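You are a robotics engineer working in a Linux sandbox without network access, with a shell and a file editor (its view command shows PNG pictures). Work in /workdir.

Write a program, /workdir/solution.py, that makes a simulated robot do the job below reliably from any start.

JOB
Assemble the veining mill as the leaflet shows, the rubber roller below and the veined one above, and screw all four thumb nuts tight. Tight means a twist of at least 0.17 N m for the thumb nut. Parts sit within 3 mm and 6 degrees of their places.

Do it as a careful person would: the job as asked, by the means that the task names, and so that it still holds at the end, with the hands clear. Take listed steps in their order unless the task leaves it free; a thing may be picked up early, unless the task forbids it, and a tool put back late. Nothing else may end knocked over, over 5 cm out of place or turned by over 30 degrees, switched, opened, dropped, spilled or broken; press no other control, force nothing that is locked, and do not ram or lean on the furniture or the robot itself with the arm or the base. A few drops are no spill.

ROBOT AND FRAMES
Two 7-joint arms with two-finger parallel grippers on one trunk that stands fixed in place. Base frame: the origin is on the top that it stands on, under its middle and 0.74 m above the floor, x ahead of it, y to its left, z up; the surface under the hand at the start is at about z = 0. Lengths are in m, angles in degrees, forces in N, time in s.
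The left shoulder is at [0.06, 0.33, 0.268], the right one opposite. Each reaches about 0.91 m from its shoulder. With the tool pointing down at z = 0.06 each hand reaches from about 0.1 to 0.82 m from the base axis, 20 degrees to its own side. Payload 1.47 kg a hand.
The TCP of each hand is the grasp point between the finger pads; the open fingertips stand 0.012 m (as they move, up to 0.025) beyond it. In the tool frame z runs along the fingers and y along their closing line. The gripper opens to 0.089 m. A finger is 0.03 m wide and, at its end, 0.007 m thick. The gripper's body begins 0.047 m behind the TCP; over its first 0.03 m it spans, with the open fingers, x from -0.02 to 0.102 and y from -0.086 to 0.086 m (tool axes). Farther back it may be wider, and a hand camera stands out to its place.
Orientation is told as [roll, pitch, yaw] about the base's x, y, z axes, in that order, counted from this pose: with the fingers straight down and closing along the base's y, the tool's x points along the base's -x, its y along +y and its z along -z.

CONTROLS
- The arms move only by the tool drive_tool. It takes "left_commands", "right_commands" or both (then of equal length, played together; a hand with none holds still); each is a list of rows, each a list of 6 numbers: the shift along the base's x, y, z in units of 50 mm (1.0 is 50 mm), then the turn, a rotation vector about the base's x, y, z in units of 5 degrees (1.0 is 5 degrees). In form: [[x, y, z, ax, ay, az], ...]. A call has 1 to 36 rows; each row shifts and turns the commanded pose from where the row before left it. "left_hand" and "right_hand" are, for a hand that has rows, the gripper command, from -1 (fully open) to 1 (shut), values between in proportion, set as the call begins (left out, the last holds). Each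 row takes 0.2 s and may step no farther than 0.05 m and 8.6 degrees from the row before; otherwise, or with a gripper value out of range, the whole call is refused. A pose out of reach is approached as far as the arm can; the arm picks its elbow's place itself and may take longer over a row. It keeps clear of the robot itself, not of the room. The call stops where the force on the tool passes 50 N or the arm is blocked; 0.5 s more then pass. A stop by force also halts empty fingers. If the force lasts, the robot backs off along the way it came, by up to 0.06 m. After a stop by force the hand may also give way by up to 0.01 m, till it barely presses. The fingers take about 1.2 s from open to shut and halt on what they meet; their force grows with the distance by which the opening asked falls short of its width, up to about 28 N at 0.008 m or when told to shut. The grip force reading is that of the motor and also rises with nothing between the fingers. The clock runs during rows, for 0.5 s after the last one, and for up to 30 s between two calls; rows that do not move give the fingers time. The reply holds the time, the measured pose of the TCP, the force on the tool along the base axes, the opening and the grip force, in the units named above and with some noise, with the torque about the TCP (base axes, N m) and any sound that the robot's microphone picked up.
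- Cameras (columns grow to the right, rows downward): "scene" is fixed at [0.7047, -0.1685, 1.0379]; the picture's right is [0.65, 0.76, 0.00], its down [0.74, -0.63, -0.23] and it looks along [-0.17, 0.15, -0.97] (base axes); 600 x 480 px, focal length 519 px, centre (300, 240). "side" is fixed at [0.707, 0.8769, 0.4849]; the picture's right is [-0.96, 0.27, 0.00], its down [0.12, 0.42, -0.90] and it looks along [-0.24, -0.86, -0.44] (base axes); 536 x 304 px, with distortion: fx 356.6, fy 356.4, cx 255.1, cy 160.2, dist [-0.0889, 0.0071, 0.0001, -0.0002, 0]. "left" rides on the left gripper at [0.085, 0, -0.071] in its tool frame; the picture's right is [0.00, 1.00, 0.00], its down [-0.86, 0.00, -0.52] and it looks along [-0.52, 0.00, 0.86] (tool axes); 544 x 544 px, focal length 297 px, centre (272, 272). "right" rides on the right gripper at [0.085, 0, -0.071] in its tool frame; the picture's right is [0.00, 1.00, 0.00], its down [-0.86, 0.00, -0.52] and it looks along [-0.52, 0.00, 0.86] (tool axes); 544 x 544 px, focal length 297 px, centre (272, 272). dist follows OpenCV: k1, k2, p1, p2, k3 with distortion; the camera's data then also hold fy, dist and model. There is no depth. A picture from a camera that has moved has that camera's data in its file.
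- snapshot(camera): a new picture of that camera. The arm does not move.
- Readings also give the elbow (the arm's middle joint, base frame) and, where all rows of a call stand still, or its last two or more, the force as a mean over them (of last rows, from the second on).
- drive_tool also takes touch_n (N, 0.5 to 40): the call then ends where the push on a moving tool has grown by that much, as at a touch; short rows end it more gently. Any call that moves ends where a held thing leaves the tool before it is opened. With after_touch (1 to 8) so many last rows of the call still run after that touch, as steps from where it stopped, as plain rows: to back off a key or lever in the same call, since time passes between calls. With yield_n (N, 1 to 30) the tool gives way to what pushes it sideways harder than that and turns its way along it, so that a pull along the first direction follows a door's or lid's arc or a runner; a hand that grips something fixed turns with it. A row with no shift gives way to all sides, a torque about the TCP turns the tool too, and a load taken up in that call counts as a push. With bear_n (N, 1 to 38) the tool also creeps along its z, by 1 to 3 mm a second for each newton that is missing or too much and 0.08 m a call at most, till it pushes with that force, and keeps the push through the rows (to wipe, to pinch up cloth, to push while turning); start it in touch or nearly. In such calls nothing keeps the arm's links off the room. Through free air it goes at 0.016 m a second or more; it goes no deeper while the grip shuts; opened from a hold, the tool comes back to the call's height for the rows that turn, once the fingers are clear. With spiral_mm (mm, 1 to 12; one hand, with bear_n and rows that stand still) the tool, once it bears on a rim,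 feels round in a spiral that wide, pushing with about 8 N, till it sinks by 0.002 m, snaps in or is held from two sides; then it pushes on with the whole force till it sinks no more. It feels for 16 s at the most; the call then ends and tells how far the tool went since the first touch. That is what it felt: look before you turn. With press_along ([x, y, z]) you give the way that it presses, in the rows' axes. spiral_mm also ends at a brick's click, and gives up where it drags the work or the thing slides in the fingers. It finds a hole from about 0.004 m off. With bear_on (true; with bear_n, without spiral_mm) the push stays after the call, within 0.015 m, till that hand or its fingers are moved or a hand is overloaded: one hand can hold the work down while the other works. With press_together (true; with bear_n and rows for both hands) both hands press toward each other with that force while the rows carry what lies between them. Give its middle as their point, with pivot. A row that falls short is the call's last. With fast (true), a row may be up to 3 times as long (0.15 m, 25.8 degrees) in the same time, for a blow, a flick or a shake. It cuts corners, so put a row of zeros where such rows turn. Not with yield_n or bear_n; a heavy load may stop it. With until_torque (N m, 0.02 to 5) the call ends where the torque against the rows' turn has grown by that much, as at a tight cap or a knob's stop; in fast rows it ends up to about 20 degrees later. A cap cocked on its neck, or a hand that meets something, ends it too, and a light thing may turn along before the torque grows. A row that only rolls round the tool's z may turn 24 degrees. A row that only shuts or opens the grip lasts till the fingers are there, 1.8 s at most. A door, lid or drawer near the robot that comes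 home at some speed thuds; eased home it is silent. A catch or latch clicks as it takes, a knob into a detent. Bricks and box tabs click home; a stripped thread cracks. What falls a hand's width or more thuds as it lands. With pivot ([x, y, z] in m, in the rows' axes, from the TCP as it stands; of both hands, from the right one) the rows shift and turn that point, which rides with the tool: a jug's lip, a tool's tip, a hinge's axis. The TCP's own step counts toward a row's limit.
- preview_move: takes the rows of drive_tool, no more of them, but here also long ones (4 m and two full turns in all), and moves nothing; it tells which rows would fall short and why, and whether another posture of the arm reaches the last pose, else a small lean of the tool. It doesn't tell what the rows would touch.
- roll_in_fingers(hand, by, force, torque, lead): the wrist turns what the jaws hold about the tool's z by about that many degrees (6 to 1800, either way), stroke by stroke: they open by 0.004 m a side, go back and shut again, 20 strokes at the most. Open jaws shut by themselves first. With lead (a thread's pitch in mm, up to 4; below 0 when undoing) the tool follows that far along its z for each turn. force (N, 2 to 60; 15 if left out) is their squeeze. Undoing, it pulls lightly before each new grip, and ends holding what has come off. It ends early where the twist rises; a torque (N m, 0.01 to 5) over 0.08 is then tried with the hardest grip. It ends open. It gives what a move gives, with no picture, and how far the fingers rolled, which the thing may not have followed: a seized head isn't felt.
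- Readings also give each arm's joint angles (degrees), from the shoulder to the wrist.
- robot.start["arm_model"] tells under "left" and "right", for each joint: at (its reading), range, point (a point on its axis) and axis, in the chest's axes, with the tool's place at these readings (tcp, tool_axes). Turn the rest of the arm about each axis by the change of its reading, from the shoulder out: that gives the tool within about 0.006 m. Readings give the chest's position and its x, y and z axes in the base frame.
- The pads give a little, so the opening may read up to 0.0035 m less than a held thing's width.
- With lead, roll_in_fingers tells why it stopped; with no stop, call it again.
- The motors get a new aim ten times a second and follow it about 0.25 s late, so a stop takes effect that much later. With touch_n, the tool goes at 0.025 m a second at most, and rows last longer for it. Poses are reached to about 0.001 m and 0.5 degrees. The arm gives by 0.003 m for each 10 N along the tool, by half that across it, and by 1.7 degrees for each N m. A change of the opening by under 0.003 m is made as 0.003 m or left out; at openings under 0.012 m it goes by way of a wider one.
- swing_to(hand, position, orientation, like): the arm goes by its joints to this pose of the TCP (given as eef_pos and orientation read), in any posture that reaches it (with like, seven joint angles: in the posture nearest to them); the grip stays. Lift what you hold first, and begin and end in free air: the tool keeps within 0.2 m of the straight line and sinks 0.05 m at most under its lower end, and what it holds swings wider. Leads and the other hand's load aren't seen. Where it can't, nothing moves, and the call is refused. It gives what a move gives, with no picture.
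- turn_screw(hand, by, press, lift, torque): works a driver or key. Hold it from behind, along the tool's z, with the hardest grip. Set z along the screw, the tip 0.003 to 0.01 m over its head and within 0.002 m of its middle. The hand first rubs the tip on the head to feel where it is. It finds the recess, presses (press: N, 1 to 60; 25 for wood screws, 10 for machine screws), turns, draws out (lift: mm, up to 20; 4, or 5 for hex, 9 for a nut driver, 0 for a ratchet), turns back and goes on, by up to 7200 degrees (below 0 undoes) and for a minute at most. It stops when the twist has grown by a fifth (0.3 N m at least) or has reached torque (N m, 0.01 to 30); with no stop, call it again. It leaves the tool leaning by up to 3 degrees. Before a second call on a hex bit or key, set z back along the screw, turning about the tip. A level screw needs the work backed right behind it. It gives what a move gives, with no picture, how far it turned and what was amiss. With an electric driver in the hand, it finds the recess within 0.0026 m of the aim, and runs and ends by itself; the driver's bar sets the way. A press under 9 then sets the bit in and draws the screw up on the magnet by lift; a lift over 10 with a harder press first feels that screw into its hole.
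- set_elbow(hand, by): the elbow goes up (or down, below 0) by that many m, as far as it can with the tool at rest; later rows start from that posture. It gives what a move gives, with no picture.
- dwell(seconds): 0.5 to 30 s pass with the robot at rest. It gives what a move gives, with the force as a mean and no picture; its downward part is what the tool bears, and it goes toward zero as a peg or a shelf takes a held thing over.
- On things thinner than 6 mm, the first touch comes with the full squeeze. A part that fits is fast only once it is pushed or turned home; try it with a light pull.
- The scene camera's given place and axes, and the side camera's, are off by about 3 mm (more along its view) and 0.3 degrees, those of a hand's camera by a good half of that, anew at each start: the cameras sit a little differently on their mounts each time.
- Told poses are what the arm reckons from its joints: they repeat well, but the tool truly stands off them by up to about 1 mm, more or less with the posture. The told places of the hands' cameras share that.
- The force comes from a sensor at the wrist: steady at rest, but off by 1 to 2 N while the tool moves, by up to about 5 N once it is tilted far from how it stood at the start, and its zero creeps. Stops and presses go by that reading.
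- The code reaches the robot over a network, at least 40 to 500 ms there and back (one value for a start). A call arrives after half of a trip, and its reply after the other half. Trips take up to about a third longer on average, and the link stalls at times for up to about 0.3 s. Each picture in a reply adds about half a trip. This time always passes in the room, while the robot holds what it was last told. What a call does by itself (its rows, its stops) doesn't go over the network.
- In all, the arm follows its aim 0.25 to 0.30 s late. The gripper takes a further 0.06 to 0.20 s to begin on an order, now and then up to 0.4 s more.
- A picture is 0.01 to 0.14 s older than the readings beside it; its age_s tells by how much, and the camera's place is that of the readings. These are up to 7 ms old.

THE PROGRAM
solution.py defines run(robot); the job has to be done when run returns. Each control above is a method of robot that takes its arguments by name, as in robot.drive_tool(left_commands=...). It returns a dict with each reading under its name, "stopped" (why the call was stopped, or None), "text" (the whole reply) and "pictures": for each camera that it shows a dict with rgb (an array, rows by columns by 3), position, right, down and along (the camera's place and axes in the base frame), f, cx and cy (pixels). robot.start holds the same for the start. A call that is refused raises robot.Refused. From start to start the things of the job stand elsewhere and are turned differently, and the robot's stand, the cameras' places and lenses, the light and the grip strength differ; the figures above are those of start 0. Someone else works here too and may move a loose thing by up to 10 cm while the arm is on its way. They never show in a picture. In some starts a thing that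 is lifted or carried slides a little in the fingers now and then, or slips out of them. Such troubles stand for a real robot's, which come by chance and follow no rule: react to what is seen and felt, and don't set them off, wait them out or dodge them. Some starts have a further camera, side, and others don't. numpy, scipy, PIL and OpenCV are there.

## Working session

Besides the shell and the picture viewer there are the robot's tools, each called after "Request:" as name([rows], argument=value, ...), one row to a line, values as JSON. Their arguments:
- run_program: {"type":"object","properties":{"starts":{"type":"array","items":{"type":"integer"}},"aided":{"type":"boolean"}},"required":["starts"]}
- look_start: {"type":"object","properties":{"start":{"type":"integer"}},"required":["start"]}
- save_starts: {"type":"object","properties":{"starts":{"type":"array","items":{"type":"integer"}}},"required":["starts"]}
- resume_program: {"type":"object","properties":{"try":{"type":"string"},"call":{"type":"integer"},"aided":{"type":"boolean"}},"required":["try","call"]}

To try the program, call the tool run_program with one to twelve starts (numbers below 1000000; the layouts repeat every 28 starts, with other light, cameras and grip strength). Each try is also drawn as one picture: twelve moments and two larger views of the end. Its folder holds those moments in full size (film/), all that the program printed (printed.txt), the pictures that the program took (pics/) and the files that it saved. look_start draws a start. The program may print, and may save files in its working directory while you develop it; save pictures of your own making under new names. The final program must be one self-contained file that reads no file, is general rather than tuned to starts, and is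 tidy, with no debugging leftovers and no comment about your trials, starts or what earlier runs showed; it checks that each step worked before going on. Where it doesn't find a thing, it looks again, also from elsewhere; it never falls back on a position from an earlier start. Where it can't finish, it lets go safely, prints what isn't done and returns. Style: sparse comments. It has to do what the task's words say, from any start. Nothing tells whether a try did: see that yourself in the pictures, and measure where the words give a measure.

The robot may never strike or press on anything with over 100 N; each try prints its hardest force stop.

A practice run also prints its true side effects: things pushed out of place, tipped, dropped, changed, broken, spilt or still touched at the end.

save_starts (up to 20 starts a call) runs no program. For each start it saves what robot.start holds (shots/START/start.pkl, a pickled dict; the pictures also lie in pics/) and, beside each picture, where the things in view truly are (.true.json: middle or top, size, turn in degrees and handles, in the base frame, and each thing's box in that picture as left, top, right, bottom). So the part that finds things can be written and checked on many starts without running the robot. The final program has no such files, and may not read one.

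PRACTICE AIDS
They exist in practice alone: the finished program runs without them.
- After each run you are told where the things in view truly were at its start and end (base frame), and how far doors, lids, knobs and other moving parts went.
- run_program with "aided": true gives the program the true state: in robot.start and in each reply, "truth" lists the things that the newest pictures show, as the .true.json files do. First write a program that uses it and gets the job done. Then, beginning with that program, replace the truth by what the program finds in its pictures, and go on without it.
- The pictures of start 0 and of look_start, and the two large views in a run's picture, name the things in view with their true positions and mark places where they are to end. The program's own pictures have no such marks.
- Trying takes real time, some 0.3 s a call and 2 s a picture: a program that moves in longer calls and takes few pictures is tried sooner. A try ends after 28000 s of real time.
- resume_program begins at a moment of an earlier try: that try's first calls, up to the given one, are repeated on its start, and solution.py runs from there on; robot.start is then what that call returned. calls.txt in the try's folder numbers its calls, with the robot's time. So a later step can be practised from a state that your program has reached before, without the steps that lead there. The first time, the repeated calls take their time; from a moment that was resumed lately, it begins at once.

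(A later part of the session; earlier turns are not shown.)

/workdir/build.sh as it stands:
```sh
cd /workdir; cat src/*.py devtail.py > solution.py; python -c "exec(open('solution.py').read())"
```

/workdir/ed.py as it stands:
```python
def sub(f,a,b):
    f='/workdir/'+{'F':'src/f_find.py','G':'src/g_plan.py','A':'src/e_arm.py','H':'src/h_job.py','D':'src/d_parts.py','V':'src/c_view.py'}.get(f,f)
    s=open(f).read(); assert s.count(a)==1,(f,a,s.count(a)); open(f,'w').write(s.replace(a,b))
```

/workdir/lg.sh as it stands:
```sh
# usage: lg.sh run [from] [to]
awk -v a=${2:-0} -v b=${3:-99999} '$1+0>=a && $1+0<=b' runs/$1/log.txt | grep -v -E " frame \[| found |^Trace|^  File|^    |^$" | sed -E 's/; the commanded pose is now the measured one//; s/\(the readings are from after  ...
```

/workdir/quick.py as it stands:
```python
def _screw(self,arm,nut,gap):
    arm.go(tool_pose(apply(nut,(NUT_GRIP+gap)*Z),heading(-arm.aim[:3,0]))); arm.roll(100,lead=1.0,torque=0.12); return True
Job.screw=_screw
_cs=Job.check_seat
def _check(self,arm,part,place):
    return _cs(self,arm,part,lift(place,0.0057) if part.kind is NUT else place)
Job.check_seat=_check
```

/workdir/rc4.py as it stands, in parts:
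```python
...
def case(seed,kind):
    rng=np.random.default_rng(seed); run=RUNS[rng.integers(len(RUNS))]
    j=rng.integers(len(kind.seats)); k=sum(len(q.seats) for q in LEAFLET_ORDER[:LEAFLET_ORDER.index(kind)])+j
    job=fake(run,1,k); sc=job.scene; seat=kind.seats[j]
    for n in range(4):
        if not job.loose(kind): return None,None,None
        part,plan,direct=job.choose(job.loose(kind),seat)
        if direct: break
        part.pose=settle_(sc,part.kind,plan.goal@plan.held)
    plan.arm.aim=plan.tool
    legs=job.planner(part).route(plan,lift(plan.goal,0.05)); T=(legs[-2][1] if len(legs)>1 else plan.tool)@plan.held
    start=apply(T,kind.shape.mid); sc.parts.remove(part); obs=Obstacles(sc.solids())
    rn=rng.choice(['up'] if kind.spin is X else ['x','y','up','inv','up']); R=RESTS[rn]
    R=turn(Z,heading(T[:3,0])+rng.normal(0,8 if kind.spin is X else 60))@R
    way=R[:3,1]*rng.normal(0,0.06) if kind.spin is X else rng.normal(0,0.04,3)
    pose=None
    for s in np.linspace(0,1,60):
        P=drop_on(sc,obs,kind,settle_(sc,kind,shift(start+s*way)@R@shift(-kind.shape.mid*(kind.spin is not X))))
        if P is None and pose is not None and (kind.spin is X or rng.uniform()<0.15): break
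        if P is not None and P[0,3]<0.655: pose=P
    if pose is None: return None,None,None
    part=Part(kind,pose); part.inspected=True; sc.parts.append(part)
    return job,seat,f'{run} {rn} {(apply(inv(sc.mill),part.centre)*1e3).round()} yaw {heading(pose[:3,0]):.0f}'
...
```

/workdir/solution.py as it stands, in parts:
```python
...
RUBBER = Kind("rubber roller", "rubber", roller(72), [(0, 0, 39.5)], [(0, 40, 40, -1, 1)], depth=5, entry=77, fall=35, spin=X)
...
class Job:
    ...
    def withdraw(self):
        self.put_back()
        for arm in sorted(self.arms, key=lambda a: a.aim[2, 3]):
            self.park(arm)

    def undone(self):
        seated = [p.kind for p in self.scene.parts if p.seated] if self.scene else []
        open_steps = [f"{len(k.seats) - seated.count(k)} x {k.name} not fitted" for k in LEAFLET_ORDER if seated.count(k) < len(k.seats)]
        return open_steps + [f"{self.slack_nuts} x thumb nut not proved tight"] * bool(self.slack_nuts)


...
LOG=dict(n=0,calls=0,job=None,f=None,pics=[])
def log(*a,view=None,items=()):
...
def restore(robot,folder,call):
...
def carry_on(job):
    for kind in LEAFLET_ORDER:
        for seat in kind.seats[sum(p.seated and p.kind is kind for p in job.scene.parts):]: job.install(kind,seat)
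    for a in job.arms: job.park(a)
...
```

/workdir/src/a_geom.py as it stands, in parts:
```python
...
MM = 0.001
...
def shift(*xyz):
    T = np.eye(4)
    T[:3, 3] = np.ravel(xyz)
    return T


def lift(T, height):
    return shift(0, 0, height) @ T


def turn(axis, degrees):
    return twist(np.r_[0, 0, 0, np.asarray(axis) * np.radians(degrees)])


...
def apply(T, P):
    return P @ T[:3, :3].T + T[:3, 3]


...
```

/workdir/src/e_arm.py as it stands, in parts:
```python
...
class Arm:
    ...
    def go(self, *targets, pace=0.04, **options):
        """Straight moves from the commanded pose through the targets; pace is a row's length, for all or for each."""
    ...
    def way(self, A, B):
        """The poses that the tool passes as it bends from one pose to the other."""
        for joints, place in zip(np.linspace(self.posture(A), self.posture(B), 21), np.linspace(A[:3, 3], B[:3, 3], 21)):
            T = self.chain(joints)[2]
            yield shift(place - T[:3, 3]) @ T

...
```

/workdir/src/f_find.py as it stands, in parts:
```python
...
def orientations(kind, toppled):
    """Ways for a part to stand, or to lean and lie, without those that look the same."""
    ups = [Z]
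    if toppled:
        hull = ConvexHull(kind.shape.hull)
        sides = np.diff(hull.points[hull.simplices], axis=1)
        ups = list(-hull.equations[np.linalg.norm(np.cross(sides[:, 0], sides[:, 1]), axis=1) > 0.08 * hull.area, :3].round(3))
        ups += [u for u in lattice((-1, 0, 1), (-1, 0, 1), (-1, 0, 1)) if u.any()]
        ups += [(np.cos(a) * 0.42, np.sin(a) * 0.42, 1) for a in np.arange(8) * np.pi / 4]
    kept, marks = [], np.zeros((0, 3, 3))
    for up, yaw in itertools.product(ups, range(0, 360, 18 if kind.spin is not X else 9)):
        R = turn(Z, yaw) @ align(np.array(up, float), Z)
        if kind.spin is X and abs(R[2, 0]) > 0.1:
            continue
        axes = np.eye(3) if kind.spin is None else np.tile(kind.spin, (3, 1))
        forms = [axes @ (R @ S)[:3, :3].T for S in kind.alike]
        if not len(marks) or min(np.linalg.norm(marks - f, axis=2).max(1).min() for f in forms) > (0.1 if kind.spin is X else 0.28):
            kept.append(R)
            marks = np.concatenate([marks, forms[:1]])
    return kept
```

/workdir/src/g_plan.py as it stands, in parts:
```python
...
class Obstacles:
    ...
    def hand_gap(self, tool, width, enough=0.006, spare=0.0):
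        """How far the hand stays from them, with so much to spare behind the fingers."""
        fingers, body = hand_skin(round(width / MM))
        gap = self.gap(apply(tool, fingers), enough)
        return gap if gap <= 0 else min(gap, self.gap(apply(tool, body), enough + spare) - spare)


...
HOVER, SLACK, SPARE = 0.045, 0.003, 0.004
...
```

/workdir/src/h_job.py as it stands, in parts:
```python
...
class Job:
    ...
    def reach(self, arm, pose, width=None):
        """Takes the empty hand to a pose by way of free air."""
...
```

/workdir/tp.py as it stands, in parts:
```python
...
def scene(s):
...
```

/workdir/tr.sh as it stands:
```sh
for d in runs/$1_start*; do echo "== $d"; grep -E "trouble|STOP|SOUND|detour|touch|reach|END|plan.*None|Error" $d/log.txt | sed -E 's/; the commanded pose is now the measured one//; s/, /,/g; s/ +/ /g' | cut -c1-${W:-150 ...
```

```bash
cd /workdir && python - <<'EOF'
from ed import sub
sub('F',"abs(R[2, 0]) > 0.1:","abs(R[2, 0]) > 0.3:")
sub('rc4.py',"    pose=None\n","""    pose=None
    if os.environ.get('NEAR'):
        a=rng.uniform(-215,35); start=apply(sc.mill,turn(Z,a)[:3,0]*(0.2 if kind.spin is X else 0.15)); way=apply(sc.mill,rng.normal(0,0.03,3)*(1,1,0))-start; way*=rng.uniform(0.4,0.8)
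""")
EOF
export OMP_NUM_THREADS=1 NEAR=1; (timeout 570 python rc4.py 0 24 RUBBER VEINED FEED BOTTOM MIDDLE > o1.txt 2>&1 &); timeout 570 python rc4.py 0 24 PAD BAR NUT TOP > o2.txt 2>&1; sleep 5; grep -v shove o1.txt o2.txt | cut -c1-200
```

```text
o1.txt:RUBBER r. l. r. l. r. r. r. r. l. l. r. r. l. r. r. r. r. l. l. 107s
o1.txt:VEINED l. l. r. r. l. l. l. r. r. r. r. l. r. l. r. r. l. l. 18s
o1.txt:FEED l. lll. rl. ll. l. lr. l. rrr. ll. l. ll. rrr. l. l. lll. lrl. ll. ll. ll. ll. rr. lll. rl. 99s
o1.txt:BOTTOM l. lll. Srr. ll. l. lr. l. lrr. lll. l. ll. rrr. l. l. lll. lll. l. ll. Sll. ll. nSrr. lr. lll. rr. 115s
o1.txt:MIDDLE l. l. rr. ll. l. lr. l. r. ll. l. ll. r. l. l. l. l. l. ll. ll. ll. nSrr. lr. l. r. 39s
o2.txt:   PAD 1 X 035_start116 inv [94. -8.  5.] yaw 110
o2.txt:   PAD 4 X 036_start112 up [ 38. -46.  19.] yaw -170
o2.txt:   PAD 7 X 036_start137 inv [-59.  44.  19.] yaw 73
o2.txt:   PAD 8 X 036_start112 y [ -7. -60.  22.] yaw 180
o2.txt:   PAD 9 X 035_start112 up [94. -4.  6.] yaw -9
o2.txt:   PAD 16 X 035_start118 up [95. 13.  6.] yaw 152
o2.txt:   PAD 19 X 035_start120 y [ 79. -23.  22.] yaw -180
o2.txt:   PAD 22 X 036_start127 inv [94. -8.  6.] yaw 12
o2.txt:PAD l. X rrr. lr. X lr. l. X X X Sll. r. l. l. Sl. l. X Slr. Sll. X rrr. lr. X r. 186s
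o2.txt:BAR l. Sl. rll. ll. l. ll. l. rl. ll. l. ll. r. l. l. l. nl. l. ll. lll. lll. rrr. Srr. l. Sr. 40s
o2.txt:   NUT 7 Slrrr. 036_start137 inv [-64.  47.  21.] yaw -107
o2.txt:   NUT 19 X 035_start120 y [ 81. -24.  25.] yaw -180
o2.txt:NUT l. Slll. rrr. lrr. Sl. rrr. l. Slrrr. Sll. Sll. Srrr. l. l. Slll. lll. Sl. Slrr. Sll. X rrr. Srr. Slll. r. 188s
o2.txt:   TOP 5 X 035_start125 x [-36. -34.  31.] yaw 75
o2.txt:TOP l. Slll. rr. Srr. l. X l. rrr. Srr. Sl. ll. rrr. l. l. lll. lll. l. ll. Sll. Sll. Srrr. lrr. lll. rr. 101s
```

```bash
cd /workdir && python - <<'EOF'
from ed import sub
sub('G',"* MM, (0, -20, 20, -40, 40)):","* MM, range(-45, 46, 15)):")
sub('G','''            way = (shift(by * share + height * Z) @ tool for height in (0, 0.015, 0.04, 0.08) for share in np.linspace(0, 1, 5))
            if all(self.others.hand_gap(T, 0, spare=SPARE) > 0.0015 for T in way) and self.itself.hand_gap(tool, 0) > 0.001:
''','''            way = [tool @ shift(0, 0, -back) for back in (0, 0.015, 0.03, HOVER)]
            way += [lift(way[-1], height) for height in (0.04, 0.08)]
            stroke = [shift(by * share) @ tool for share in (0.25, 0.5, 0.75)] + [shift(by) @ T for T in way]
            if (all(self.others.hand_gap(T, 0, spare=SPARE) > 0.0015 for T in way + stroke)
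                    and all(self.itself.hand_gap(T, 0) > 0.001 for T in way)):
''')
sub('H','''        self.reach(arm, lift(tool, HOVER), 0)
''','''        self.reach(arm, tool @ shift(0, 0, -HOVER), 0)
''')
sub('H',"arm.go(back, lift(back, HOVER), pace=0.01)","arm.go(back, back @ shift(0, 0, -HOVER), pace=0.01)")
EOF
export OMP_NUM_THREADS=1 NEAR=1; (timeout 570 python rc4.py 0 12 PAD > o1.txt 2>&1 &); timeout 570 python rc4.py 12 24 PAD > o2.txt 2>&1; sleep 20; cat o1.txt o2.txt | cut -c1-200; W=200 sh lg.sh 036_start124 215 276
```

```text
    shove left [397.2, 126.7, 39.0, 180.0, -45.0, -60.0] [0.069 0.04  0.   ] [0.433 0.114 0.015] 1.9s
   PAD 4 X 036_start112 up [ 38. -46.  19.] yaw -170
   PAD 7 X 036_start137 inv [-59.  44.  19.] yaw 73
    shove right [502.8, 38.0, 52.9, 180.0, -30.0, 179.9] [-0.   -0.12 -0.  ] [0.485 0.013 0.031] 1.1s
    shove left [401.2, 125.4, 39.7, 180.0, 30.0, 105.0] [0.116 0.031 0.   ] [0.429 0.114 0.015] 1.4s
    shove left [497.3, 69.8, 52.9, 180.0, 30.0, 15.0] [-0.021  0.077  0.   ] [0.468 0.088 0.031] 1.0s
PAD l. Sl. rrr. lr. X lr. l. X Srr. Sl. Sll. r. 97s
    shove left [425.7, 124.2, 39.7, 180.0, 30.0, 105.0] [0.077 0.021 0.   ] [0.454 0.113 0.015] 1.1s
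    shove left [384.0, 126.5, 39.7, 180.0, 30.0, 105.0] [0.116 0.031 0.   ] [0.412 0.115 0.015] 1.6s
    shove left [516.4, 15.3, 39.6, 180.0, -30.0, 164.9] [0.021 0.077 0.   ] [0.5   0.046 0.017] 1.3s
    shove left [511.0, 58.9, 39.7, 180.0, 30.0, -15.1] [0.021 0.077 0.   ] [0.5   0.089 0.017] 0.7s
    shove left [485.9, 102.3, 52.2, -180.0, -45.0, -135.0] [-0.057  0.057  0.   ] [0.448 0.099 0.031] 1.7s
    shove left [404.6, 125.0, 39.7, 180.0, 30.0, 105.0] [0.116 0.031 0.   ] [0.433 0.114 0.015] 1.1s
PAD l. l. Sl. l. Sl. Sll. Sll. Sll. rrr. lr. Sl. r. 88s
 216 387.8 in hand [-0,0,0] [0. 0.33 0.01] 0.35 <o012>
 217 389.7 lag [0.2 0.1] 
 219 396.1 down False height 34.9 stop 34.5 [0.2 0.1] [0. 0.] [ 2.5 -0.2 0.4] 
 223 400.0 seated [0.2,0.3,3.2,-0,0.3,0.7] -0.03 <o013>
 234 415.1 seated again [-0.5,0.4,1.4,-0.2,0.8,-0.2] [0.37,0.37,0.37,0.33,0.32,0.02,-0.07,-0.08,0.11,-0.26,-0.31,-0.3,-0.31,-0.34,-0.31,-0.29,-0.3,-0.33,-0.32,-0.33,-0.31,-0.32] <o014>
 234 415.1 ===== rubber roller [ 0. 0. 40.] 
 234 415.1 plan rubber roller True ('right',6.9,0.056,[582.2,-130,49.1,180,0,-19.4],[-0,0,20.1,180,0,180],[425,19.5,95.4,180,-0,90]) 
 240 429.7 hover [-0.0009 0.003 0. ] 2.6 0.09 <o015>
 240 429.7 trouble the part is not where it was 
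 251 444.6 inspect rubber roller [ 0.5852 -0.1211 0.0289] 0 0.57 
 251 444.6 plan rubber roller True ('right',7.4,0.056,[585.1,-121.1,49,180,0.2,160.5],[0,-0,20.1,180,0,-0],[425,19.5,95.4,180,-0,90]) 
 256 457.9 hover [ 0.0002 0.0002 -0. ] 0.0 0.57 <o016>
 258 463.3 gripped 0.0396 27.7 [-0.2,-0.1,-0.1,0,0,0] [0. 0. 0.] 
 258 463.3 legs [[545.3,19.5,136,180,-0,90],[425,19.5,204.2,180,-0,90]] 
 261 470.8 SOUND ['heard: thud'] 
 261 470.8 STOP stopped in row 7 (right hand): the held thing left the tool 
 261 470.8 carry stopped in row 7 (right hand): the held thing left the tool [545.8,18.8,205.1,179.9,0,90.1] 0.0065 
 261 470.8 trouble the arm was stopped on its way 
 274 489.6 inspect rubber roller [0.5103 0.0181 0.0289] 0 0.42 
 274 489.6 plan rubber roller False None 
 274 489.6 detour rubber roller 4 None 
 274 489.6 detour rubber roller 1 None 
 274 489.6 trouble there is no room to take the rubber roller 
```

```bash
cd /workdir && sh build.sh; cat quick.py >> solution.py; cat >> solution.py <<'EOF'
def main(robot):
    job=LOG['job']=restore(robot,'036_start124',261)
    for p in job.scene.parts:
        if p.kind is RUBBER: p.inspected=False
    job.parked.discard(job.right)
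    try: carry_on(job)
    finally: job.withdraw(); log('END',job.undone(),time.process_time())
EOF
```

```text
(no output)
```

Request:
resume_program(try="036_start124", call=261)

```text
start 124: the program ran to its end; ended at 1280 s after 458 calls; force stops 0; side effects: none; picture: runs/041_start124/film.png
truly, at the start (base frame, m): feed plate middle [0.549, -0.02, 0.036], turned -166.0 degrees; bottom bearing middle [0.568, 0.275, 0.022], turned -160.0 degrees; middle bearing middle [0.433, 0.371, 0.03], turned 1.0 degrees; top bearing middle [0.55, 0.153, 0.02], turned 24.0 degrees; spring pad middle [0.623, 0.259, 0.015], turned -139.0 degrees; yoke bar middle [0.461, 0.155, 0.014], turned 167.0 degrees; feed plate middle [0.622, 0.12, 0.036], turned -109.0 degrees; bottom bearing middle [0.504, 0.227, 0.022], turned -50.0 degrees; middle bearing middle [0.342, 0.187, 0.03], turned 138.0 degrees; top bearing middle [0.284, 0.28, 0.017], turned -106.0 degrees; spring pad middle [0.629, 0.211, 0.015], turned 51.0 degrees; yoke bar middle [0.299, 0.373, 0.014], turned 162.0 degrees; rubber roller middle [0.582, -0.13, 0.029], turned 160.0 degrees; veined roller middle [0.415, -0.234, 0.043], turned 90.0 degrees; thumb nut middle [0.404, 0.439, 0.011], turned -73.0 degrees; thumb nut middle [0.423, 0.271, 0.017], turned -124.0 degrees
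truly, at the end (base frame, m): feed plate middle [0.469, 0.02, 0.05], turned -90.0 degrees; bottom bearing middle [0.425, 0.078, 0.036], turned 90.0 degrees; middle bearing middle [0.425, -0.038, 0.07], turned 90.0 degrees; top bearing middle [0.425, -0.038, 0.102], turned 90.0 degrees; spring pad middle [0.424, -0.038, 0.112], turned -143.0 degrees; yoke bar middle [0.424, -0.037, 0.124], turned 90.0 degrees; feed plate middle [0.381, 0.02, 0.05], turned -90.0 degrees; bottom bearing middle [0.425, -0.038, 0.036], turned -90.0 degrees; middle bearing middle [0.425, 0.078, 0.07], turned 90.0 degrees; top bearing middle [0.425, 0.078, 0.102], turned -90.0 degrees; spring pad middle [0.425, 0.078, 0.112], turned 28.0 degrees; yoke bar middle [0.424, 0.078, 0.124], turned 90.0 degrees; rubber roller middle [0.426, 0.019, 0.049], turned 90.0 degrees; veined roller middle [0.425, 0.032, 0.091], turned 90.0 degrees; thumb nut middle [0.399, 0.078, 0.141], turned 99.0 degrees; thumb nut middle [0.399, -0.038, 0.141], turned 64.0 degrees
```

```bash
cd /workdir; W=200 sh lg.sh 041_start124 0 350; W=170 sh tr.sh 041; grep legs runs/041_start124/log.txt | cut -c1-200 | sed -E 's/, -?180.0, -?0.0//g'
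```

```text
 263 470.8 ===== rubber roller [ 0. 0. 40.] 
 291 519.4 inspect rubber roller [0.5102 0.0181 0.029 ] 0 0.43 
 291 519.4 plan rubber roller False None 
 291 519.4 detour rubber roller 4 None 
 291 519.4 detour rubber roller 1 None 
 291 519.4 shove ('left',[490.4,76.7,51.4,180,-15,-150],array([ 0.015,-0.026, 0. ])) 
 296 542.1 shoved [-0.1,-30.2,-1.2,-0.1,-0.1,-0] [-2.1 2.5 2.9] 
 310 561.2 inspect rubber roller [ 0.522 -0.0046 0.0286] 0 0.42 
 310 561.2 plan rubber roller True ('left',14.7,0.05,[527.3,7.3,48.1,165,0.2,-90.5],[12,0,20.1,180,0,180],[425.1,31.5,101.4,-180,0,-90]) 
 315 578.1 hover [-0.0003 0.0002 -0. ] 0.1 0.43 <o001>
 317 583.3 gripped 0.0396 27.7 [-0.3,0.1,0.7,0,-0.2,0.1] [-0.6 -0.1 0.3] 
 317 583.3 legs [[425.1,31.5,204,-180,0,-90]] 
 322 590.4 in hand [-0,0.2,0] [0.01 0.19 0.53] 0.44 <o002>
 323 597.0 lag [-0.3 0. ] 
 325 602.4 down False height 33.3 stop 32.8 [-0.2 0. ] [0.1 0. ] [-0.4 -0.1 -2. ] 
 329 606.0 seated [-1.2,-0.8,1,-0,0.1,-0.2] 0.44 <o003>
 329 606.0 ===== middle bearing [-58. 0. 40.] 
 329 606.0 plan middle bearing True ('left',0.4,0.04,[432.9,370.9,63,-180,-0,-89.4],[-0,-0,54,-180,0,-90],[425,-38.5,102.5,-180,-0,-0]) 
 334 613.8 hover [ 0.0003 -0.0002 -0. ] 0.2 0.52 <o004>
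 336 619.3 gripped 0.024 27.7 [-0.4,-0.3,0.4,0.1,0,-0.2] [-0.3 0. 0.6] 
 336 619.3 legs [[548.6,171,137,-180,-0,-0],[548.5,-132,137,-180,-0,-0],[425,-132,137,-180,-0,-0],[425,-38.5,218,-180,-0,-0]] 
 345 638.1 in hand [0,-0,-0] [-0. 0.2 0.65] 0.5 <o005>
 346 639.9 lag [-0.6 -0.4] 
 348 646.9 down False height 0.5 stop -0.0 [ 0.1 -1. ] [ 0.7 -0.7] [-1.5 -0.4 4. ] 
== runs/041_start124
 291 519.4 plan rubber roller False None 
 291 519.4 detour rubber roller 4 None 
 291 519.4 detour rubber roller 1 None 
 719 1280.0 END [] 69.686503165 
 317  583.3 legs [[425.1, 31.5, 204.0, -90.0]] 
 336  619.3 legs [[548.6, 171.0, 137.0, -0.0], [548.5, -132.0, 137.0, -0.0], [425.0, -132.0, 137.0, -0.0], [425.0, -38.5, 218.0, -0.0]] 
 370  679.4 legs [[425.1, 171.0, 81.0, -0.0], [425.1, 77.5, 218.0, -0.0]] 
 392  717.5 legs [[425.0, 19.5, 208.9, 90.0]] 
 425  778.3 legs [[548.5, -132.0, 74.0, -0.0], [425.0, -132.0, 74.0, -0.0], [425.0, -38.5, 197.0, -0.0]] 
 447  816.1 legs [[398.2, 191.8, 69.4, 180.0, 30.0, 43.1]] 
 475  862.8 legs [[425.1, 77.5, 197.0, -0.0]] 
 494  892.8 legs [[539.0, -128.5, 70.0, -0.0], [425.0, -128.4, 70.0, -0.0], [425.0, -38.5, 194.0, -0.0]] 
 516  932.3 legs [[425.1, 167.5, 112.0, -0.0], [425.1, 77.5, 194.0, -0.0]] 
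 548  982.5 legs [[435.1, -38.5, 194.0, -180.0, 5.0, -0.0]] 
 567 1011.7 legs [[435.2, 168.0, 111.3, -180.0, 5.0, -0.0], [435.2, 77.5, 194.0, -180.0, 5.0, -0.0]] 
 599 1063.6 legs [[542.3, -131.8, 71.0, -0.0], [425.0, -131.7, 71.0, -0.0], [451.0, -38.5, 194.0, -0.0]] 
 625 1111.2 legs [[542.3, 170.7, 71.0, -90.0], [542.3, -131.8, 71.0, -90.0], [393.6, -131.7, 71.0, -90.0], [399.0, -38.5, 194.0, -90.0]] 
 652 1163.6 legs [[425.1, 170.8, 99.0, -90.0], [451.1, 77.5, 194.0, -90.0]] 
 677 1216.5 legs [[387.9, 170.8, 85.6, -180.0, -5.0, -0.0], [393.3, 77.5, 194.6, -180.0, -5.0, -0.0]] 
```

```bash
cd /workdir && cp -r src bak/src_041 && sh build.sh; cat quick.py >> solution.py
```

```text
(no output)
```

Request:
run_program(starts=[140,141,142,143,144,145,146,147,148,149], aided=true)

```text
start 140: the program ran to its end; ended at 1761 s after 861 calls; force stops 0; side effects: none; picture: runs/042_start140/film.png
truly, at the start (base frame, m): feed plate middle [0.475, -0.294, 0.036], turned 54.0 degrees; bottom bearing middle [0.613, 0.19, 0.022], turned -36.0 degrees; middle bearing middle [0.368, 0.407, 0.03], turned 125.0 degrees; top bearing middle [0.327, 0.062, 0.02], turned 36.0 degrees; spring pad middle [0.522, 0.117, 0.015], turned -145.0 degrees; yoke bar middle [0.634, 0.345, 0.014], turned -22.0 degrees; feed plate middle [0.602, 0.082, 0.036], turned 34.0 degrees; bottom bearing middle [0.56, 0.425, 0.022], turned 114.0 degrees; middle bearing middle [0.393, 0.202, 0.03], turned 99.0 degrees; top bearing middle [0.321, 0.198, 0.02], turned -13.0 degrees; spring pad middle [0.292, 0.318, 0.015], turned 29.0 degrees; yoke bar middle [0.433, 0.385, 0.014], turned 36.0 degrees; rubber roller middle [0.478, -0.129, 0.029], turned -4.0 degrees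; veined roller middle [0.622, -0.225, 0.033], turned 103.0 degrees; thumb nut middle [0.579, 0.34, 0.017], turned 158.0 degrees; thumb nut middle [0.311, 0.366, 0.017], turned -17.0 degrees
truly, at the end (base frame, m): feed plate middle [0.469, 0.02, 0.05], turned 90.0 degrees; bottom bearing middle [0.425, 0.078, 0.036], turned -91.0 degrees; middle bearing middle [0.425, 0.078, 0.07], turned 90.0 degrees; top bearing middle [0.425, 0.078, 0.102], turned 90.0 degrees; spring pad middle [0.425, 0.078, 0.112], turned -161.0 degrees; yoke bar middle [0.426, 0.078, 0.124], turned -90.0 degrees; feed plate middle [0.381, 0.02, 0.05], turned 90.0 degrees; bottom bearing middle [0.425, -0.038, 0.036], turned 90.0 degrees; middle bearing middle [0.425, -0.038, 0.07], turned 90.0 degrees; top bearing middle [0.425, -0.038, 0.102], turned -90.0 degrees; spring pad middle [0.425, -0.038, 0.112], turned 41.0 degrees; yoke bar middle [0.425, -0.038, 0.124], turned 90.0 degrees; rubber roller middle [0.425, 0.02, 0.049], turned 90.0 degrees; veined roller middle [0.425, 0.033, 0.091], turned 90.0 degrees; thumb nut middle [0.399, -0.038, 0.141], turned -33.0 degrees; thumb nut middle [0.451, -0.038, 0.141], turned -176.0 degrees
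undone []

start 141: the program ran to its end; ended at 1652 s after 750 calls; force stops 0; side effects: none; picture: runs/042_start141/film.png
truly, at the start (base frame, m): feed plate middle [0.626, -0.137, 0.036], turned -63.0 degrees; bottom bearing middle [0.619, 0.334, 0.022], turned -180.0 degrees; middle bearing middle [0.523, 0.379, 0.03], turned 65.0 degrees; top bearing middle [0.346, 0.434, 0.017], turned -150.0 degrees; spring pad middle [0.382, 0.352, 0.015], turned -80.0 degrees; yoke bar middle [0.518, 0.048, 0.014], turned 172.0 degrees; feed plate middle [0.355, 0.265, 0.036], turned 115.0 degrees; bottom bearing middle [0.278, 0.266, 0.02], turned 136.0 degrees; middle bearing middle [0.275, 0.339, 0.026], turned 67.0 degrees; top bearing middle [0.611, 0.219, 0.02], turned 171.0 degrees; spring pad middle [0.451, 0.339, 0.015], turned 101.0 degrees; yoke bar middle [0.298, 0.437, 0.012], turned -12.0 degrees; rubber roller middle [0.535, -0.245, 0.033], turned 90.0 degrees; veined roller middle [0.373, -0.304, 0.033], turned 99.0 degrees; thumb nut middle [0.455, 0.444, 0.012], turned 176.0 degrees; thumb nut middle [0.645, 0.038, 0.009], turned 35.0 degrees
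truly, at the end (base frame, m): feed plate middle [0.469, 0.02, 0.05], turned -90.0 degrees; bottom bearing middle [0.425, -0.038, 0.036], turned 90.0 degrees; middle bearing middle [0.425, -0.038, 0.07], turned 90.0 degrees; top bearing middle [0.425, 0.078, 0.102], turned 90.0 degrees; spring pad middle [0.424, 0.078, 0.112], turned -117.0 degrees; yoke bar middle [0.425, -0.037, 0.124], turned 90.0 degrees; feed plate middle [0.381, 0.02, 0.05], turned 90.0 degrees; bottom bearing middle [0.425, 0.078, 0.036], turned 90.0 degrees; middle bearing middle [0.425, 0.078, 0.07], turned 90.0 degrees; top bearing middle [0.425, -0.038, 0.102], turned 90.0 degrees; spring pad middle [0.424, -0.038, 0.112], turned 104.0 degrees; yoke bar middle [0.424, 0.078, 0.124], turned -90.0 degrees; rubber roller middle [0.425, 0.02, 0.049], turned 90.0 degrees; veined roller middle [0.425, 0.033, 0.091], turned 90.0 degrees; thumb nut middle [0.451, 0.078, 0.141], turned 51.0 degrees; thumb nut middle [0.399, -0.038, 0.141], turned -68.0 degrees
undone []

start 142: the program ran to its end; ended at 1406 s after 727 calls; force stops 0; side effects: none; picture: runs/042_start142/film.png
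truly, at the start (base frame, m): feed plate middle [0.348, -0.243, 0.036], turned 167.0 degrees; bottom bearing middle [0.508, 0.289, 0.022], turned -68.0 degrees; middle bearing middle [0.429, 0.209, 0.03], turned -109.0 degrees; top bearing middle [0.431, 0.16, 0.02], turned -119.0 degrees; spring pad middle [0.626, 0.248, 0.015], turned -42.0 degrees; yoke bar middle [0.336, 0.182, 0.014], turned 5.0 degrees; feed plate middle [0.611, 0.063, 0.036], turned -133.0 degrees; bottom bearing middle [0.584, 0.296, 0.022], turned 111.0 degrees; middle bearing middle [0.404, 0.267, 0.03], turned -173.0 degrees; top bearing middle [0.298, 0.389, 0.02], turned -117.0 degrees; spring pad middle [0.515, 0.42, 0.015], turned -92.0 degrees; yoke bar middle [0.6, 0.41, 0.014], turned -86.0 degrees; rubber roller middle [0.579, -0.164, 0.029], turned 119.0 degrees; veined roller middle [0.46, -0.321, 0.029], turned -92.0 degrees; thumb nut middle [0.324, 0.269, 0.017], turned -152.0 degrees; thumb nut middle [0.356, 0.444, 0.012], turned -179.0 degrees
truly, at the end (base frame, m): feed plate middle [0.381, 0.02, 0.05], turned -90.0 degrees; bottom bearing middle [0.425, 0.078, 0.036], turned -90.0 degrees; middle bearing middle [0.425, 0.078, 0.07], turned -90.0 degrees; top bearing middle [0.425, 0.078, 0.102], turned -90.0 degrees; spring pad middle [0.425, 0.078, 0.112], turned -66.0 degrees; yoke bar middle [0.425, 0.078, 0.124], turned -90.0 degrees; feed plate middle [0.469, 0.02, 0.05], turned -90.0 degrees; bottom bearing middle [0.425, -0.038, 0.036], turned 90.0 degrees; middle bearing middle [0.425, -0.038, 0.07], turned -90.0 degrees; top bearing middle [0.425, -0.038, 0.102], turned -90.0 degrees; spring pad middle [0.425, -0.038, 0.112], turned -91.0 degrees;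 yoke bar middle [0.425, -0.038, 0.124], turned -90.0 degrees; rubber roller middle [0.425, 0.02, 0.049], turned -90.0 degrees; veined roller middle [0.425, 0.033, 0.091], turned 90.0 degrees; thumb nut middle [0.399, -0.038, 0.141], turned -10.0 degrees; thumb nut middle [0.399, 0.078, 0.141], turned -104.0 degrees
undone []

start 143: the program ran to its end; ended at 1055 s after 591 calls; force stops 0; side effects: none; picture: runs/042_start143/film.png
truly, at the start (base frame, m): feed plate middle [0.411, -0.114, 0.036], turned -24.0 degrees; bottom bearing middle [0.606, 0.391, 0.022], turned -27.0 degrees; middle bearing middle [0.524, 0.15, 0.03], turned -138.0 degrees; top bearing middle [0.634, 0.203, 0.02], turned -27.0 degrees; spring pad middle [0.497, 0.32, 0.015], turned 43.0 degrees; yoke bar middle [0.305, 0.296, 0.014], turned -73.0 degrees; feed plate middle [0.536, 0.392, 0.036], turned -49.0 degrees; bottom bearing middle [0.412, 0.388, 0.022], turned 36.0 degrees; middle bearing middle [0.537, 0.052, 0.03], turned -1.0 degrees; top bearing middle [0.399, 0.161, 0.02], turned -54.0 degrees; spring pad middle [0.445, 0.445, 0.008], turned 12.0 degrees; yoke bar middle [0.322, 0.403, 0.014], turned -30.0 degrees; rubber roller middle [0.594, -0.243, 0.029], turned 67.0 degrees; veined roller middle [0.428, -0.261, 0.033], turned 136.0 degrees; thumb nut middle [0.331, 0.174, 0.017], turned 51.0 degrees; thumb nut middle [0.451, 0.331, 0.017], turned -121.0 degrees
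truly, at the end (base frame, m): feed plate middle [0.381, 0.02, 0.05], turned -90.0 degrees; bottom bearing middle [0.425, 0.078, 0.036], turned -90.0 degrees; middle bearing middle [0.425, -0.038, 0.07], turned -90.0 degrees; top bearing middle [0.425, -0.038, 0.102], turned -90.0 degrees; spring pad middle [0.425, -0.038, 0.112], turned 45.0 degrees; yoke bar middle [0.424, -0.038, 0.124], turned -90.0 degrees; feed plate middle [0.469, 0.02, 0.05], turned -90.0 degrees; bottom bearing middle [0.425, -0.038, 0.036], turned -90.0 degrees; middle bearing middle [0.425, 0.078, 0.07], turned -90.0 degrees; top bearing middle [0.425, 0.078, 0.102], turned -90.0 degrees; spring pad middle [0.425, 0.078, 0.112], turned 26.0 degrees; yoke bar middle [0.426, 0.077, 0.124], turned -90.0 degrees; rubber roller middle [0.425, 0.02, 0.049], turned 90.0 degrees; veined roller middle [0.425, 0.032, 0.091], turned 90.0 degrees; thumb nut middle [0.451, -0.038, 0.141], turned -68.0 degrees; thumb nut middle [0.399, 0.078, 0.141], turned 62.0 degrees
undone []

start 144: the program ran to its end; ended at 1210 s after 685 calls; force stops 0; side effects: none; picture: runs/042_start144/film.png
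truly, at the start (base frame, m): feed plate middle [0.566, 0.196, 0.036], turned -76.0 degrees; bottom bearing middle [0.516, 0.323, 0.022], turned 93.0 degrees; middle bearing middle [0.639, 0.289, 0.026], turned -103.0 degrees; top bearing middle [0.431, 0.236, 0.02], turned -92.0 degrees; spring pad middle [0.625, 0.166, 0.015], turned 99.0 degrees; yoke bar middle [0.317, 0.265, 0.014], turned -73.0 degrees; feed plate middle [0.599, -0.103, 0.036], turned -155.0 degrees; bottom bearing middle [0.35, 0.385, 0.022], turned 137.0 degrees; middle bearing middle [0.326, 0.198, 0.03], turned 117.0 degrees; top bearing middle [0.536, 0.444, 0.015], turned -88.0 degrees; spring pad middle [0.269, 0.379, 0.008], turned 165.0 degrees; yoke bar middle [0.398, 0.424, 0.014], turned 4.0 degrees; rubber roller middle [0.592, -0.304, 0.029], turned -67.0 degrees; veined roller middle [0.453, -0.166, 0.033], turned 90.0 degrees; thumb nut middle [0.356, 0.327, 0.017], turned 83.0 degrees; thumb nut middle [0.627, 0.392, 0.017], turned 106.0 degrees
truly, at the end (base frame, m): feed plate middle [0.469, 0.02, 0.05], turned -90.0 degrees; bottom bearing middle [0.425, -0.038, 0.036], turned 90.0 degrees; middle bearing middle [0.425, 0.078, 0.07], turned -90.0 degrees; top bearing middle [0.425, 0.078, 0.102], turned -90.0 degrees; spring pad middle [0.426, -0.038, 0.112], turned 0.0 degrees; yoke bar middle [0.425, 0.078, 0.124], turned -90.0 degrees; feed plate middle [0.381, 0.02, 0.05], turned -90.0 degrees; bottom bearing middle [0.425, 0.078, 0.036], turned 91.0 degrees; middle bearing middle [0.425, -0.038, 0.07], turned 90.0 degrees; top bearing middle [0.425, -0.038, 0.102], turned 90.0 degrees; spring pad middle [0.425, 0.078, 0.112], turned 179.0 degrees; yoke bar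 middle [0.424, -0.038, 0.124], turned 90.0 degrees; rubber roller middle [0.425, 0.021, 0.049], turned -90.0 degrees; veined roller middle [0.426, 0.032, 0.091], turned 90.0 degrees; thumb nut middle [0.451, 0.078, 0.141], turned -70.0 degrees; thumb nut middle [0.399, 0.078, 0.141], turned -54.0 degrees
undone []

start 145: the program ran to its end; ended at 1165 s after 576 calls; force stops 0; side effects: none; picture: runs/042_start145/film.png
truly, at the start (base frame, m): feed plate middle [0.561, -0.141, 0.036], turned -82.0 degrees; bottom bearing middle [0.624, 0.237, 0.022], turned 145.0 degrees; middle bearing middle [0.523, 0.045, 0.03], turned 176.0 degrees; top bearing middle [0.641, 0.324, 0.019], turned 47.0 degrees; spring pad middle [0.328, 0.025, 0.015], turned 159.0 degrees; yoke bar middle [0.422, 0.241, 0.014], turned 126.0 degrees; feed plate middle [0.439, -0.121, 0.036], turned -44.0 degrees; bottom bearing middle [0.632, 0.051, 0.022], turned 53.0 degrees; middle bearing middle [0.35, 0.29, 0.03], turned 153.0 degrees; top bearing middle [0.391, 0.16, 0.02], turned 14.0 degrees; spring pad middle [0.364, 0.439, 0.01], turned 11.0 degrees; yoke bar middle [0.627, 0.401, 0.014], turned -26.0 degrees; rubber roller middle [0.337, -0.161, 0.029], turned -83.0 degrees; veined roller middle [0.525, -0.25, 0.033], turned 19.0 degrees; thumb nut middle [0.496, 0.428, 0.017], turned -2.0 degrees; thumb nut middle [0.36, 0.363, 0.017], turned 167.0 degrees
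truly, at the end (base frame, m): feed plate middle [0.381, 0.02, 0.05], turned -90.0 degrees; bottom bearing middle [0.425, -0.038, 0.036], turned 90.0 degrees; middle bearing middle [0.425, -0.038, 0.07], turned 90.0 degrees; top bearing middle [0.425, -0.038, 0.102], turned 90.0 degrees; spring pad middle [0.425, -0.038, 0.112], turned -24.0 degrees; yoke bar middle [0.425, 0.078, 0.124], turned -90.0 degrees; feed plate middle [0.469, 0.02, 0.05], turned 90.0 degrees; bottom bearing middle [0.425, 0.078, 0.036], turned 90.0 degrees; middle bearing middle [0.425, 0.078, 0.07], turned -90.0 degrees; top bearing middle [0.425, 0.078, 0.102], turned -90.0 degrees; spring pad middle [0.425, 0.078, 0.112], turned -89.0 degrees; yoke bar middle [0.425, -0.038, 0.124], turned -90.0 degrees; rubber roller middle [0.426, 0.02, 0.049], turned 90.0 degrees; veined roller middle [0.425, 0.032, 0.091], turned 90.0 degrees; thumb nut middle [0.399, 0.078, 0.141], turned 116.0 degrees; thumb nut middle [0.451, 0.078, 0.141], turned -5.0 degrees
undone []

start 146: the program ran to its end; ended at 902 s after 515 calls; force stops 0; side effects: none; picture: runs/042_start146/film.png
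truly, at the start (base frame, m): feed plate middle [0.571, -0.125, 0.036], turned 130.0 degrees; bottom bearing middle [0.569, 0.14, 0.022], turned 84.0 degrees; middle bearing middle [0.61, 0.419, 0.03], turned -38.0 degrees; top bearing middle [0.442, 0.173, 0.02], turned 14.0 degrees; spring pad middle [0.515, 0.395, 0.015], turned 88.0 degrees; yoke bar middle [0.343, 0.261, 0.014], turned 57.0 degrees; feed plate middle [0.403, -0.137, 0.036], turned -111.0 degrees; bottom bearing middle [0.527, 0.231, 0.022], turned 63.0 degrees; middle bearing middle [0.292, 0.412, 0.03], turned -137.0 degrees; top bearing middle [0.35, 0.176, 0.02], turned -51.0 degrees; spring pad middle [0.396, 0.42, 0.015], turned 160.0 degrees; yoke bar middle [0.375, 0.338, 0.014], turned -70.0 degrees; rubber roller middle [0.597, -0.289, 0.029], turned -41.0 degrees; veined roller middle [0.388, -0.261, 0.033], turned 7.0 degrees; thumb nut middle [0.62, 0.127, 0.017], turned 127.0 degrees; thumb nut middle [0.463, 0.416, 0.017], turned 55.0 degrees
truly, at the end (base frame, m): feed plate middle [0.381, 0.02, 0.05], turned 90.0 degrees; bottom bearing middle [0.425, 0.078, 0.036], turned 90.0 degrees; middle bearing middle [0.425, -0.038, 0.07], turned -90.0 degrees; top bearing middle [0.425, -0.038, 0.102], turned -90.0 degrees; spring pad middle [0.425, 0.078, 0.112], turned 49.0 degrees; yoke bar middle [0.425, 0.078, 0.124], turned 90.0 degrees; feed plate middle [0.469, 0.02, 0.05], turned -90.0 degrees; bottom bearing middle [0.425, -0.038, 0.036], turned 90.0 degrees; middle bearing middle [0.425, 0.078, 0.07], turned -90.0 degrees; top bearing middle [0.425, 0.078, 0.102], turned -90.0 degrees; spring pad middle [0.425, -0.038, 0.112], turned -166.0 degrees; yoke bar middle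 [0.426, -0.039, 0.124], turned -91.0 degrees; rubber roller middle [0.424, 0.02, 0.049], turned -90.0 degrees; veined roller middle [0.425, 0.033, 0.091], turned 90.0 degrees; thumb nut middle [0.399, 0.078, 0.141], turned 70.0 degrees; thumb nut middle [0.399, -0.038, 0.141], turned -77.0 degrees
undone []

start 147: the program ran to its end; ended at 1406 s after 745 calls; force stops 0; side effects: none; picture: runs/042_start147/film.png
truly, at the start (base frame, m): feed plate middle [0.626, -0.023, 0.036], turned 104.0 degrees; bottom bearing middle [0.59, -0.123, 0.022], turned -52.0 degrees; middle bearing middle [0.535, -0.021, 0.03], turned 117.0 degrees; top bearing middle [0.579, 0.265, 0.02], turned -17.0 degrees; spring pad middle [0.31, 0.023, 0.015], turned -18.0 degrees; yoke bar middle [0.448, 0.376, 0.014], turned 178.0 degrees; feed plate middle [0.6, 0.063, 0.036], turned 167.0 degrees; bottom bearing middle [0.336, 0.239, 0.022], turned -53.0 degrees; middle bearing middle [0.547, 0.13, 0.03], turned -9.0 degrees; top bearing middle [0.486, 0.379, 0.02], turned -179.0 degrees; spring pad middle [0.632, 0.326, 0.015], turned 47.0 degrees; yoke bar middle [0.386, 0.441, 0.009], turned 37.0 degrees; rubber roller middle [0.486, -0.324, 0.029], turned -87.0 degrees; veined roller middle [0.415, -0.234, 0.043], turned 90.0 degrees; thumb nut middle [0.517, 0.187, 0.017], turned -138.0 degrees; thumb nut middle [0.448, 0.187, 0.017], turned -58.0 degrees
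truly, at the end (base frame, m): feed plate middle [0.381, 0.02, 0.05], turned 90.0 degrees; bottom bearing middle [0.425, 0.078, 0.036], turned -90.0 degrees; middle bearing middle [0.425, 0.078, 0.07], turned 90.0 degrees; top bearing middle [0.425, -0.038, 0.102], turned -90.0 degrees; spring pad middle [0.425, 0.078, 0.112], turned -9.0 degrees; yoke bar middle [0.425, -0.039, 0.124], turned 90.0 degrees; feed plate middle [0.469, 0.02, 0.05], turned -90.0 degrees; bottom bearing middle [0.425, -0.038, 0.036], turned -90.0 degrees; middle bearing middle [0.425, -0.038, 0.07], turned -90.0 degrees; top bearing middle [0.425, 0.078, 0.102], turned 90.0 degrees; spring pad middle [0.424, -0.039, 0.112], turned 19.0 degrees; yoke bar middle [0.425, 0.077, 0.124], turned -90.0 degrees; rubber roller middle [0.425, 0.021, 0.049], turned 90.0 degrees; veined roller middle [0.425, 0.033, 0.091], turned 90.0 degrees; thumb nut middle [0.451, -0.038, 0.141], turned 32.0 degrees; thumb nut middle [0.451, 0.078, 0.141], turned -178.0 degrees
undone []

start 148: the program ran to its end; ended at 1095 s after 644 calls; force stops 0; side effects: none; picture: runs/042_start148/film.png
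truly, at the start (base frame, m): feed plate middle [0.401, -0.15, 0.036], turned 1.0 degrees; bottom bearing middle [0.446, 0.297, 0.022], turned 98.0 degrees; middle bearing middle [0.536, 0.378, 0.03], turned -75.0 degrees; top bearing middle [0.354, 0.183, 0.02], turned -34.0 degrees; spring pad middle [0.536, 0.05, 0.015], turned -141.0 degrees; yoke bar middle [0.607, 0.404, 0.014], turned 33.0 degrees; feed plate middle [0.364, 0.266, 0.036], turned 90.0 degrees; bottom bearing middle [0.546, 0.231, 0.022], turned 117.0 degrees; middle bearing middle [0.632, 0.318, 0.03], turned -64.0 degrees; top bearing middle [0.294, 0.37, 0.02], turned -22.0 degrees; spring pad middle [0.451, 0.377, 0.015], turned 166.0 degrees; yoke bar middle [0.389, 0.352, 0.014], turned 80.0 degrees; rubber roller middle [0.595, -0.2, 0.029], turned 103.0 degrees; veined roller middle [0.473, -0.305, 0.033], turned 63.0 degrees; thumb nut middle [0.409, 0.428, 0.017], turned 134.0 degrees; thumb nut middle [0.314, 0.423, 0.017], turned 5.0 degrees
truly, at the end (base frame, m): feed plate middle [0.469, 0.02, 0.05], turned 90.0 degrees; bottom bearing middle [0.425, 0.078, 0.036], turned 90.0 degrees; middle bearing middle [0.425, 0.078, 0.07], turned -90.0 degrees; top bearing middle [0.425, -0.038, 0.102], turned -90.0 degrees; spring pad middle [0.424, 0.078, 0.112], turned -138.0 degrees; yoke bar middle [0.424, -0.038, 0.124], turned 90.0 degrees; feed plate middle [0.381, 0.02, 0.05], turned 90.0 degrees; bottom bearing middle [0.425, -0.038, 0.036], turned 90.0 degrees; middle bearing middle [0.425, -0.038, 0.07], turned -90.0 degrees; top bearing middle [0.425, 0.078, 0.102], turned -90.0 degrees; spring pad middle [0.424, -0.038, 0.112], turned 40.0 degrees; yoke bar middle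 [0.425, 0.078, 0.124], turned 90.0 degrees; rubber roller middle [0.425, 0.02, 0.049], turned 90.0 degrees; veined roller middle [0.425, 0.033, 0.091], turned 90.0 degrees; thumb nut middle [0.399, 0.078, 0.141], turned -64.0 degrees; thumb nut middle [0.399, -0.038, 0.141], turned 140.0 degrees
undone []

start 149: the program ran to its end; ended at 1125 s after 631 calls; force stops 0; side effects: none; picture: runs/042_start149/film.png
truly, at the start (base frame, m): feed plate middle [0.603, 0.037, 0.036], turned -101.0 degrees; bottom bearing middle [0.439, 0.237, 0.022], turned -143.0 degrees; middle bearing middle [0.396, 0.427, 0.03], turned 36.0 degrees; top bearing middle [0.532, 0.017, 0.02], turned -172.0 degrees; spring pad middle [0.322, 0.067, 0.015], turned -110.0 degrees; yoke bar middle [0.352, 0.323, 0.014], turned -136.0 degrees; feed plate middle [0.596, -0.162, 0.036], turned -14.0 degrees; bottom bearing middle [0.527, -0.054, 0.022], turned -174.0 degrees; middle bearing middle [0.448, 0.376, 0.03], turned 9.0 degrees; top bearing middle [0.451, 0.322, 0.02], turned -141.0 degrees; spring pad middle [0.537, 0.171, 0.015], turned -63.0 degrees; yoke bar middle [0.598, 0.178, 0.014], turned 157.0 degrees; rubber roller middle [0.566, -0.322, 0.029], turned -129.0 degrees; veined roller middle [0.415, -0.234, 0.043], turned 90.0 degrees; thumb nut middle [0.597, 0.313, 0.017], turned -152.0 degrees; thumb nut middle [0.297, 0.383, 0.017], turned -170.0 degrees
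truly, at the end (base frame, m): feed plate middle [0.381, 0.02, 0.05], turned -90.0 degrees; bottom bearing middle [0.425, -0.038, 0.036], turned -90.0 degrees; middle bearing middle [0.425, 0.078, 0.07], turned -90.0 degrees; top bearing middle [0.425, 0.078, 0.102], turned -90.0 degrees; spring pad middle [0.425, -0.038, 0.112], turned -58.0 degrees; yoke bar middle [0.425, -0.038, 0.124], turned -90.0 degrees; feed plate middle [0.469, 0.02, 0.05], turned -90.0 degrees; bottom bearing middle [0.425, 0.078, 0.036], turned -90.0 degrees; middle bearing middle [0.425, -0.038, 0.07], turned 90.0 degrees; top bearing middle [0.425, -0.038, 0.102], turned 90.0 degrees; spring pad middle [0.425, 0.078, 0.112], turned -79.0 degrees; yoke bar middle [0.425, 0.077, 0.124], turned -90.0 degrees; rubber roller middle [0.425, 0.02, 0.049], turned -90.0 degrees; veined roller middle [0.425, 0.033, 0.091], turned 90.0 degrees; thumb nut middle [0.399, 0.078, 0.141], turned 79.0 degrees; thumb nut middle [0.399, -0.038, 0.141], turned 17.0 degrees
undone []
```

```bash
cd /workdir; W=150 sh tr.sh 042 | grep -v "was stopped on its way" | sed 's/stopped in //; s/the held thing left the tool/slip/' | uniq -f2 -c; python slips.py 042
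```

```text
      1 == runs/042_start140
      1  91 172.3 SOUND ['heard: thud'] 
      1  91 172.3 STOP row 9 (left hand): slip 
      2  114 221.2 plan feed plate False None 
      1  137 272.0 detour feed plate 4 ('left',6.9,[621.0,31.0,72.2,-179.8,29.9,76.3],[-13.4,0.0,-9.2,0.0,-30.0,180.0],[457.7,295.9,63.1,180.0,-48.0,-30.0]) 
      1  275 604.0 trouble it is not to be seen 
      1  455 973.3 STOP row 7 (left hand): slip 
      1  664 1376.1 STOP row 9 (left hand): slip 
      1  822 1691.9 SOUND ['heard: thud'] 
      1  822 1691.9 STOP row 8 (left hand): slip 
      1  861 1760.5 END [] 344.417126666 
      1 == runs/042_start141
      1  750 1651.4 END [] 185.074047499 
      1 == runs/042_start142
      1  216 403.5 trouble the part is not where it was 
      1  358 696.2 STOP row 3 (left hand): slip 
      1  440 847.1 trouble the fingers missed the part 
      1  727 1406.2 END [] 143.092429998 
      1 == runs/042_start143
      1  221 395.8 STOP row 13 (left hand): slip 
      1  591 1054.7 END [] 108.238600223 
      1 == runs/042_start144
      1  252 457.5 STOP row 4 (left hand): slip 
      1  570 1008.4 STOP row 5 (left hand): slip 
      1  588 1034.2 trouble the part is not where it was 
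      1  685 1210.3 END [] 155.564367401 
      1 == runs/042_start145
      1  195 383.1 trouble the part is not where it was 
      1  576 1164.7 END [] 118.527076562 
      1 == runs/042_start146
      1  168 290.4 trouble the part is not where it was 
      1  515 902.0 END [] 92.786540518 
      1 == runs/042_start147
      2  209 388.2 trouble the part is not where it was 
      1  745 1405.4 END [] 254.58684287 
      1 == runs/042_start148
      1  270 463.7 SOUND ['heard: thud'] 
      1  270 463.7 STOP stopped (left hand): slip 
      1  471 804.7 STOP row 15 (left hand): slip 
      1  507 860.9 STOP row 1 (right hand): slip 
      1  644 1094.8 END [] 122.902110909 
      1 == runs/042_start149
      1  113 187.3 trouble the fingers missed the part 
      1  195 352.7 STOP row 23 (left hand): slip 
      1  631 1124.6 END [] 168.668355739 
feed plate      042_start140  dt 7.3 up 155 gone  76 at [556.  20.] w 31 -> [62. -2.] d62 tilt 180
feed plate      042_start149  dt12.4 up  59 gone 287 at [361. 198.] w  4 -> [  3. -18.] d18 tilt 0
middle bearing  042_start140  dt 4.9 up  46 gone 133 at [524. 177.] w  0 -> [-43.  12.] d44 tilt 0
middle bearing  042_start143  dt 5.9 up  46 gone 120 at [549. 172.] w  0 -> [ -2. -41.] d41 tilt 90
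middle bearing  042_start144  dt12.1 up  60 gone 367 at [ 486. -132.] w  0 -> [42. -0.] d42 tilt 0
thumb nut       042_start140  dt 7.2 up 155 gone 108 at [394. 171.] w  0 -> [ 4. -0.] d4 tilt 3
thumb nut       042_start144  dt 2.3 up  32 gone   1 at [627. 391.] w  0 -> [-2. -1.] d3 tilt 2
thumb nut       042_start148  dt 2.7 up  32 gone   8 at [544. -65.] w  0 -> [1. 6.] d6 tilt 2
thumb nut       042_start148  dt 9.4 up  32 gone 542 at [543. -97.] w  0 -> [ 0. 41.] d41 tilt 2
top bearing     042_start142  dt 1.7 up  18 gone   1 at [432. 163.] w  3 -> [-1. -3.] d3 tilt 3
top bearing     042_start148  dt14.3 up 155 gone 322 at [ 426. -130.] w  0 -> [-1. -0.] d1 tilt 0
yoke bar        042_start140  dt 4.5 up  31 gone 159 at [613. 187.] w  0 -> [ 6. 49.] d49 tilt 1
```

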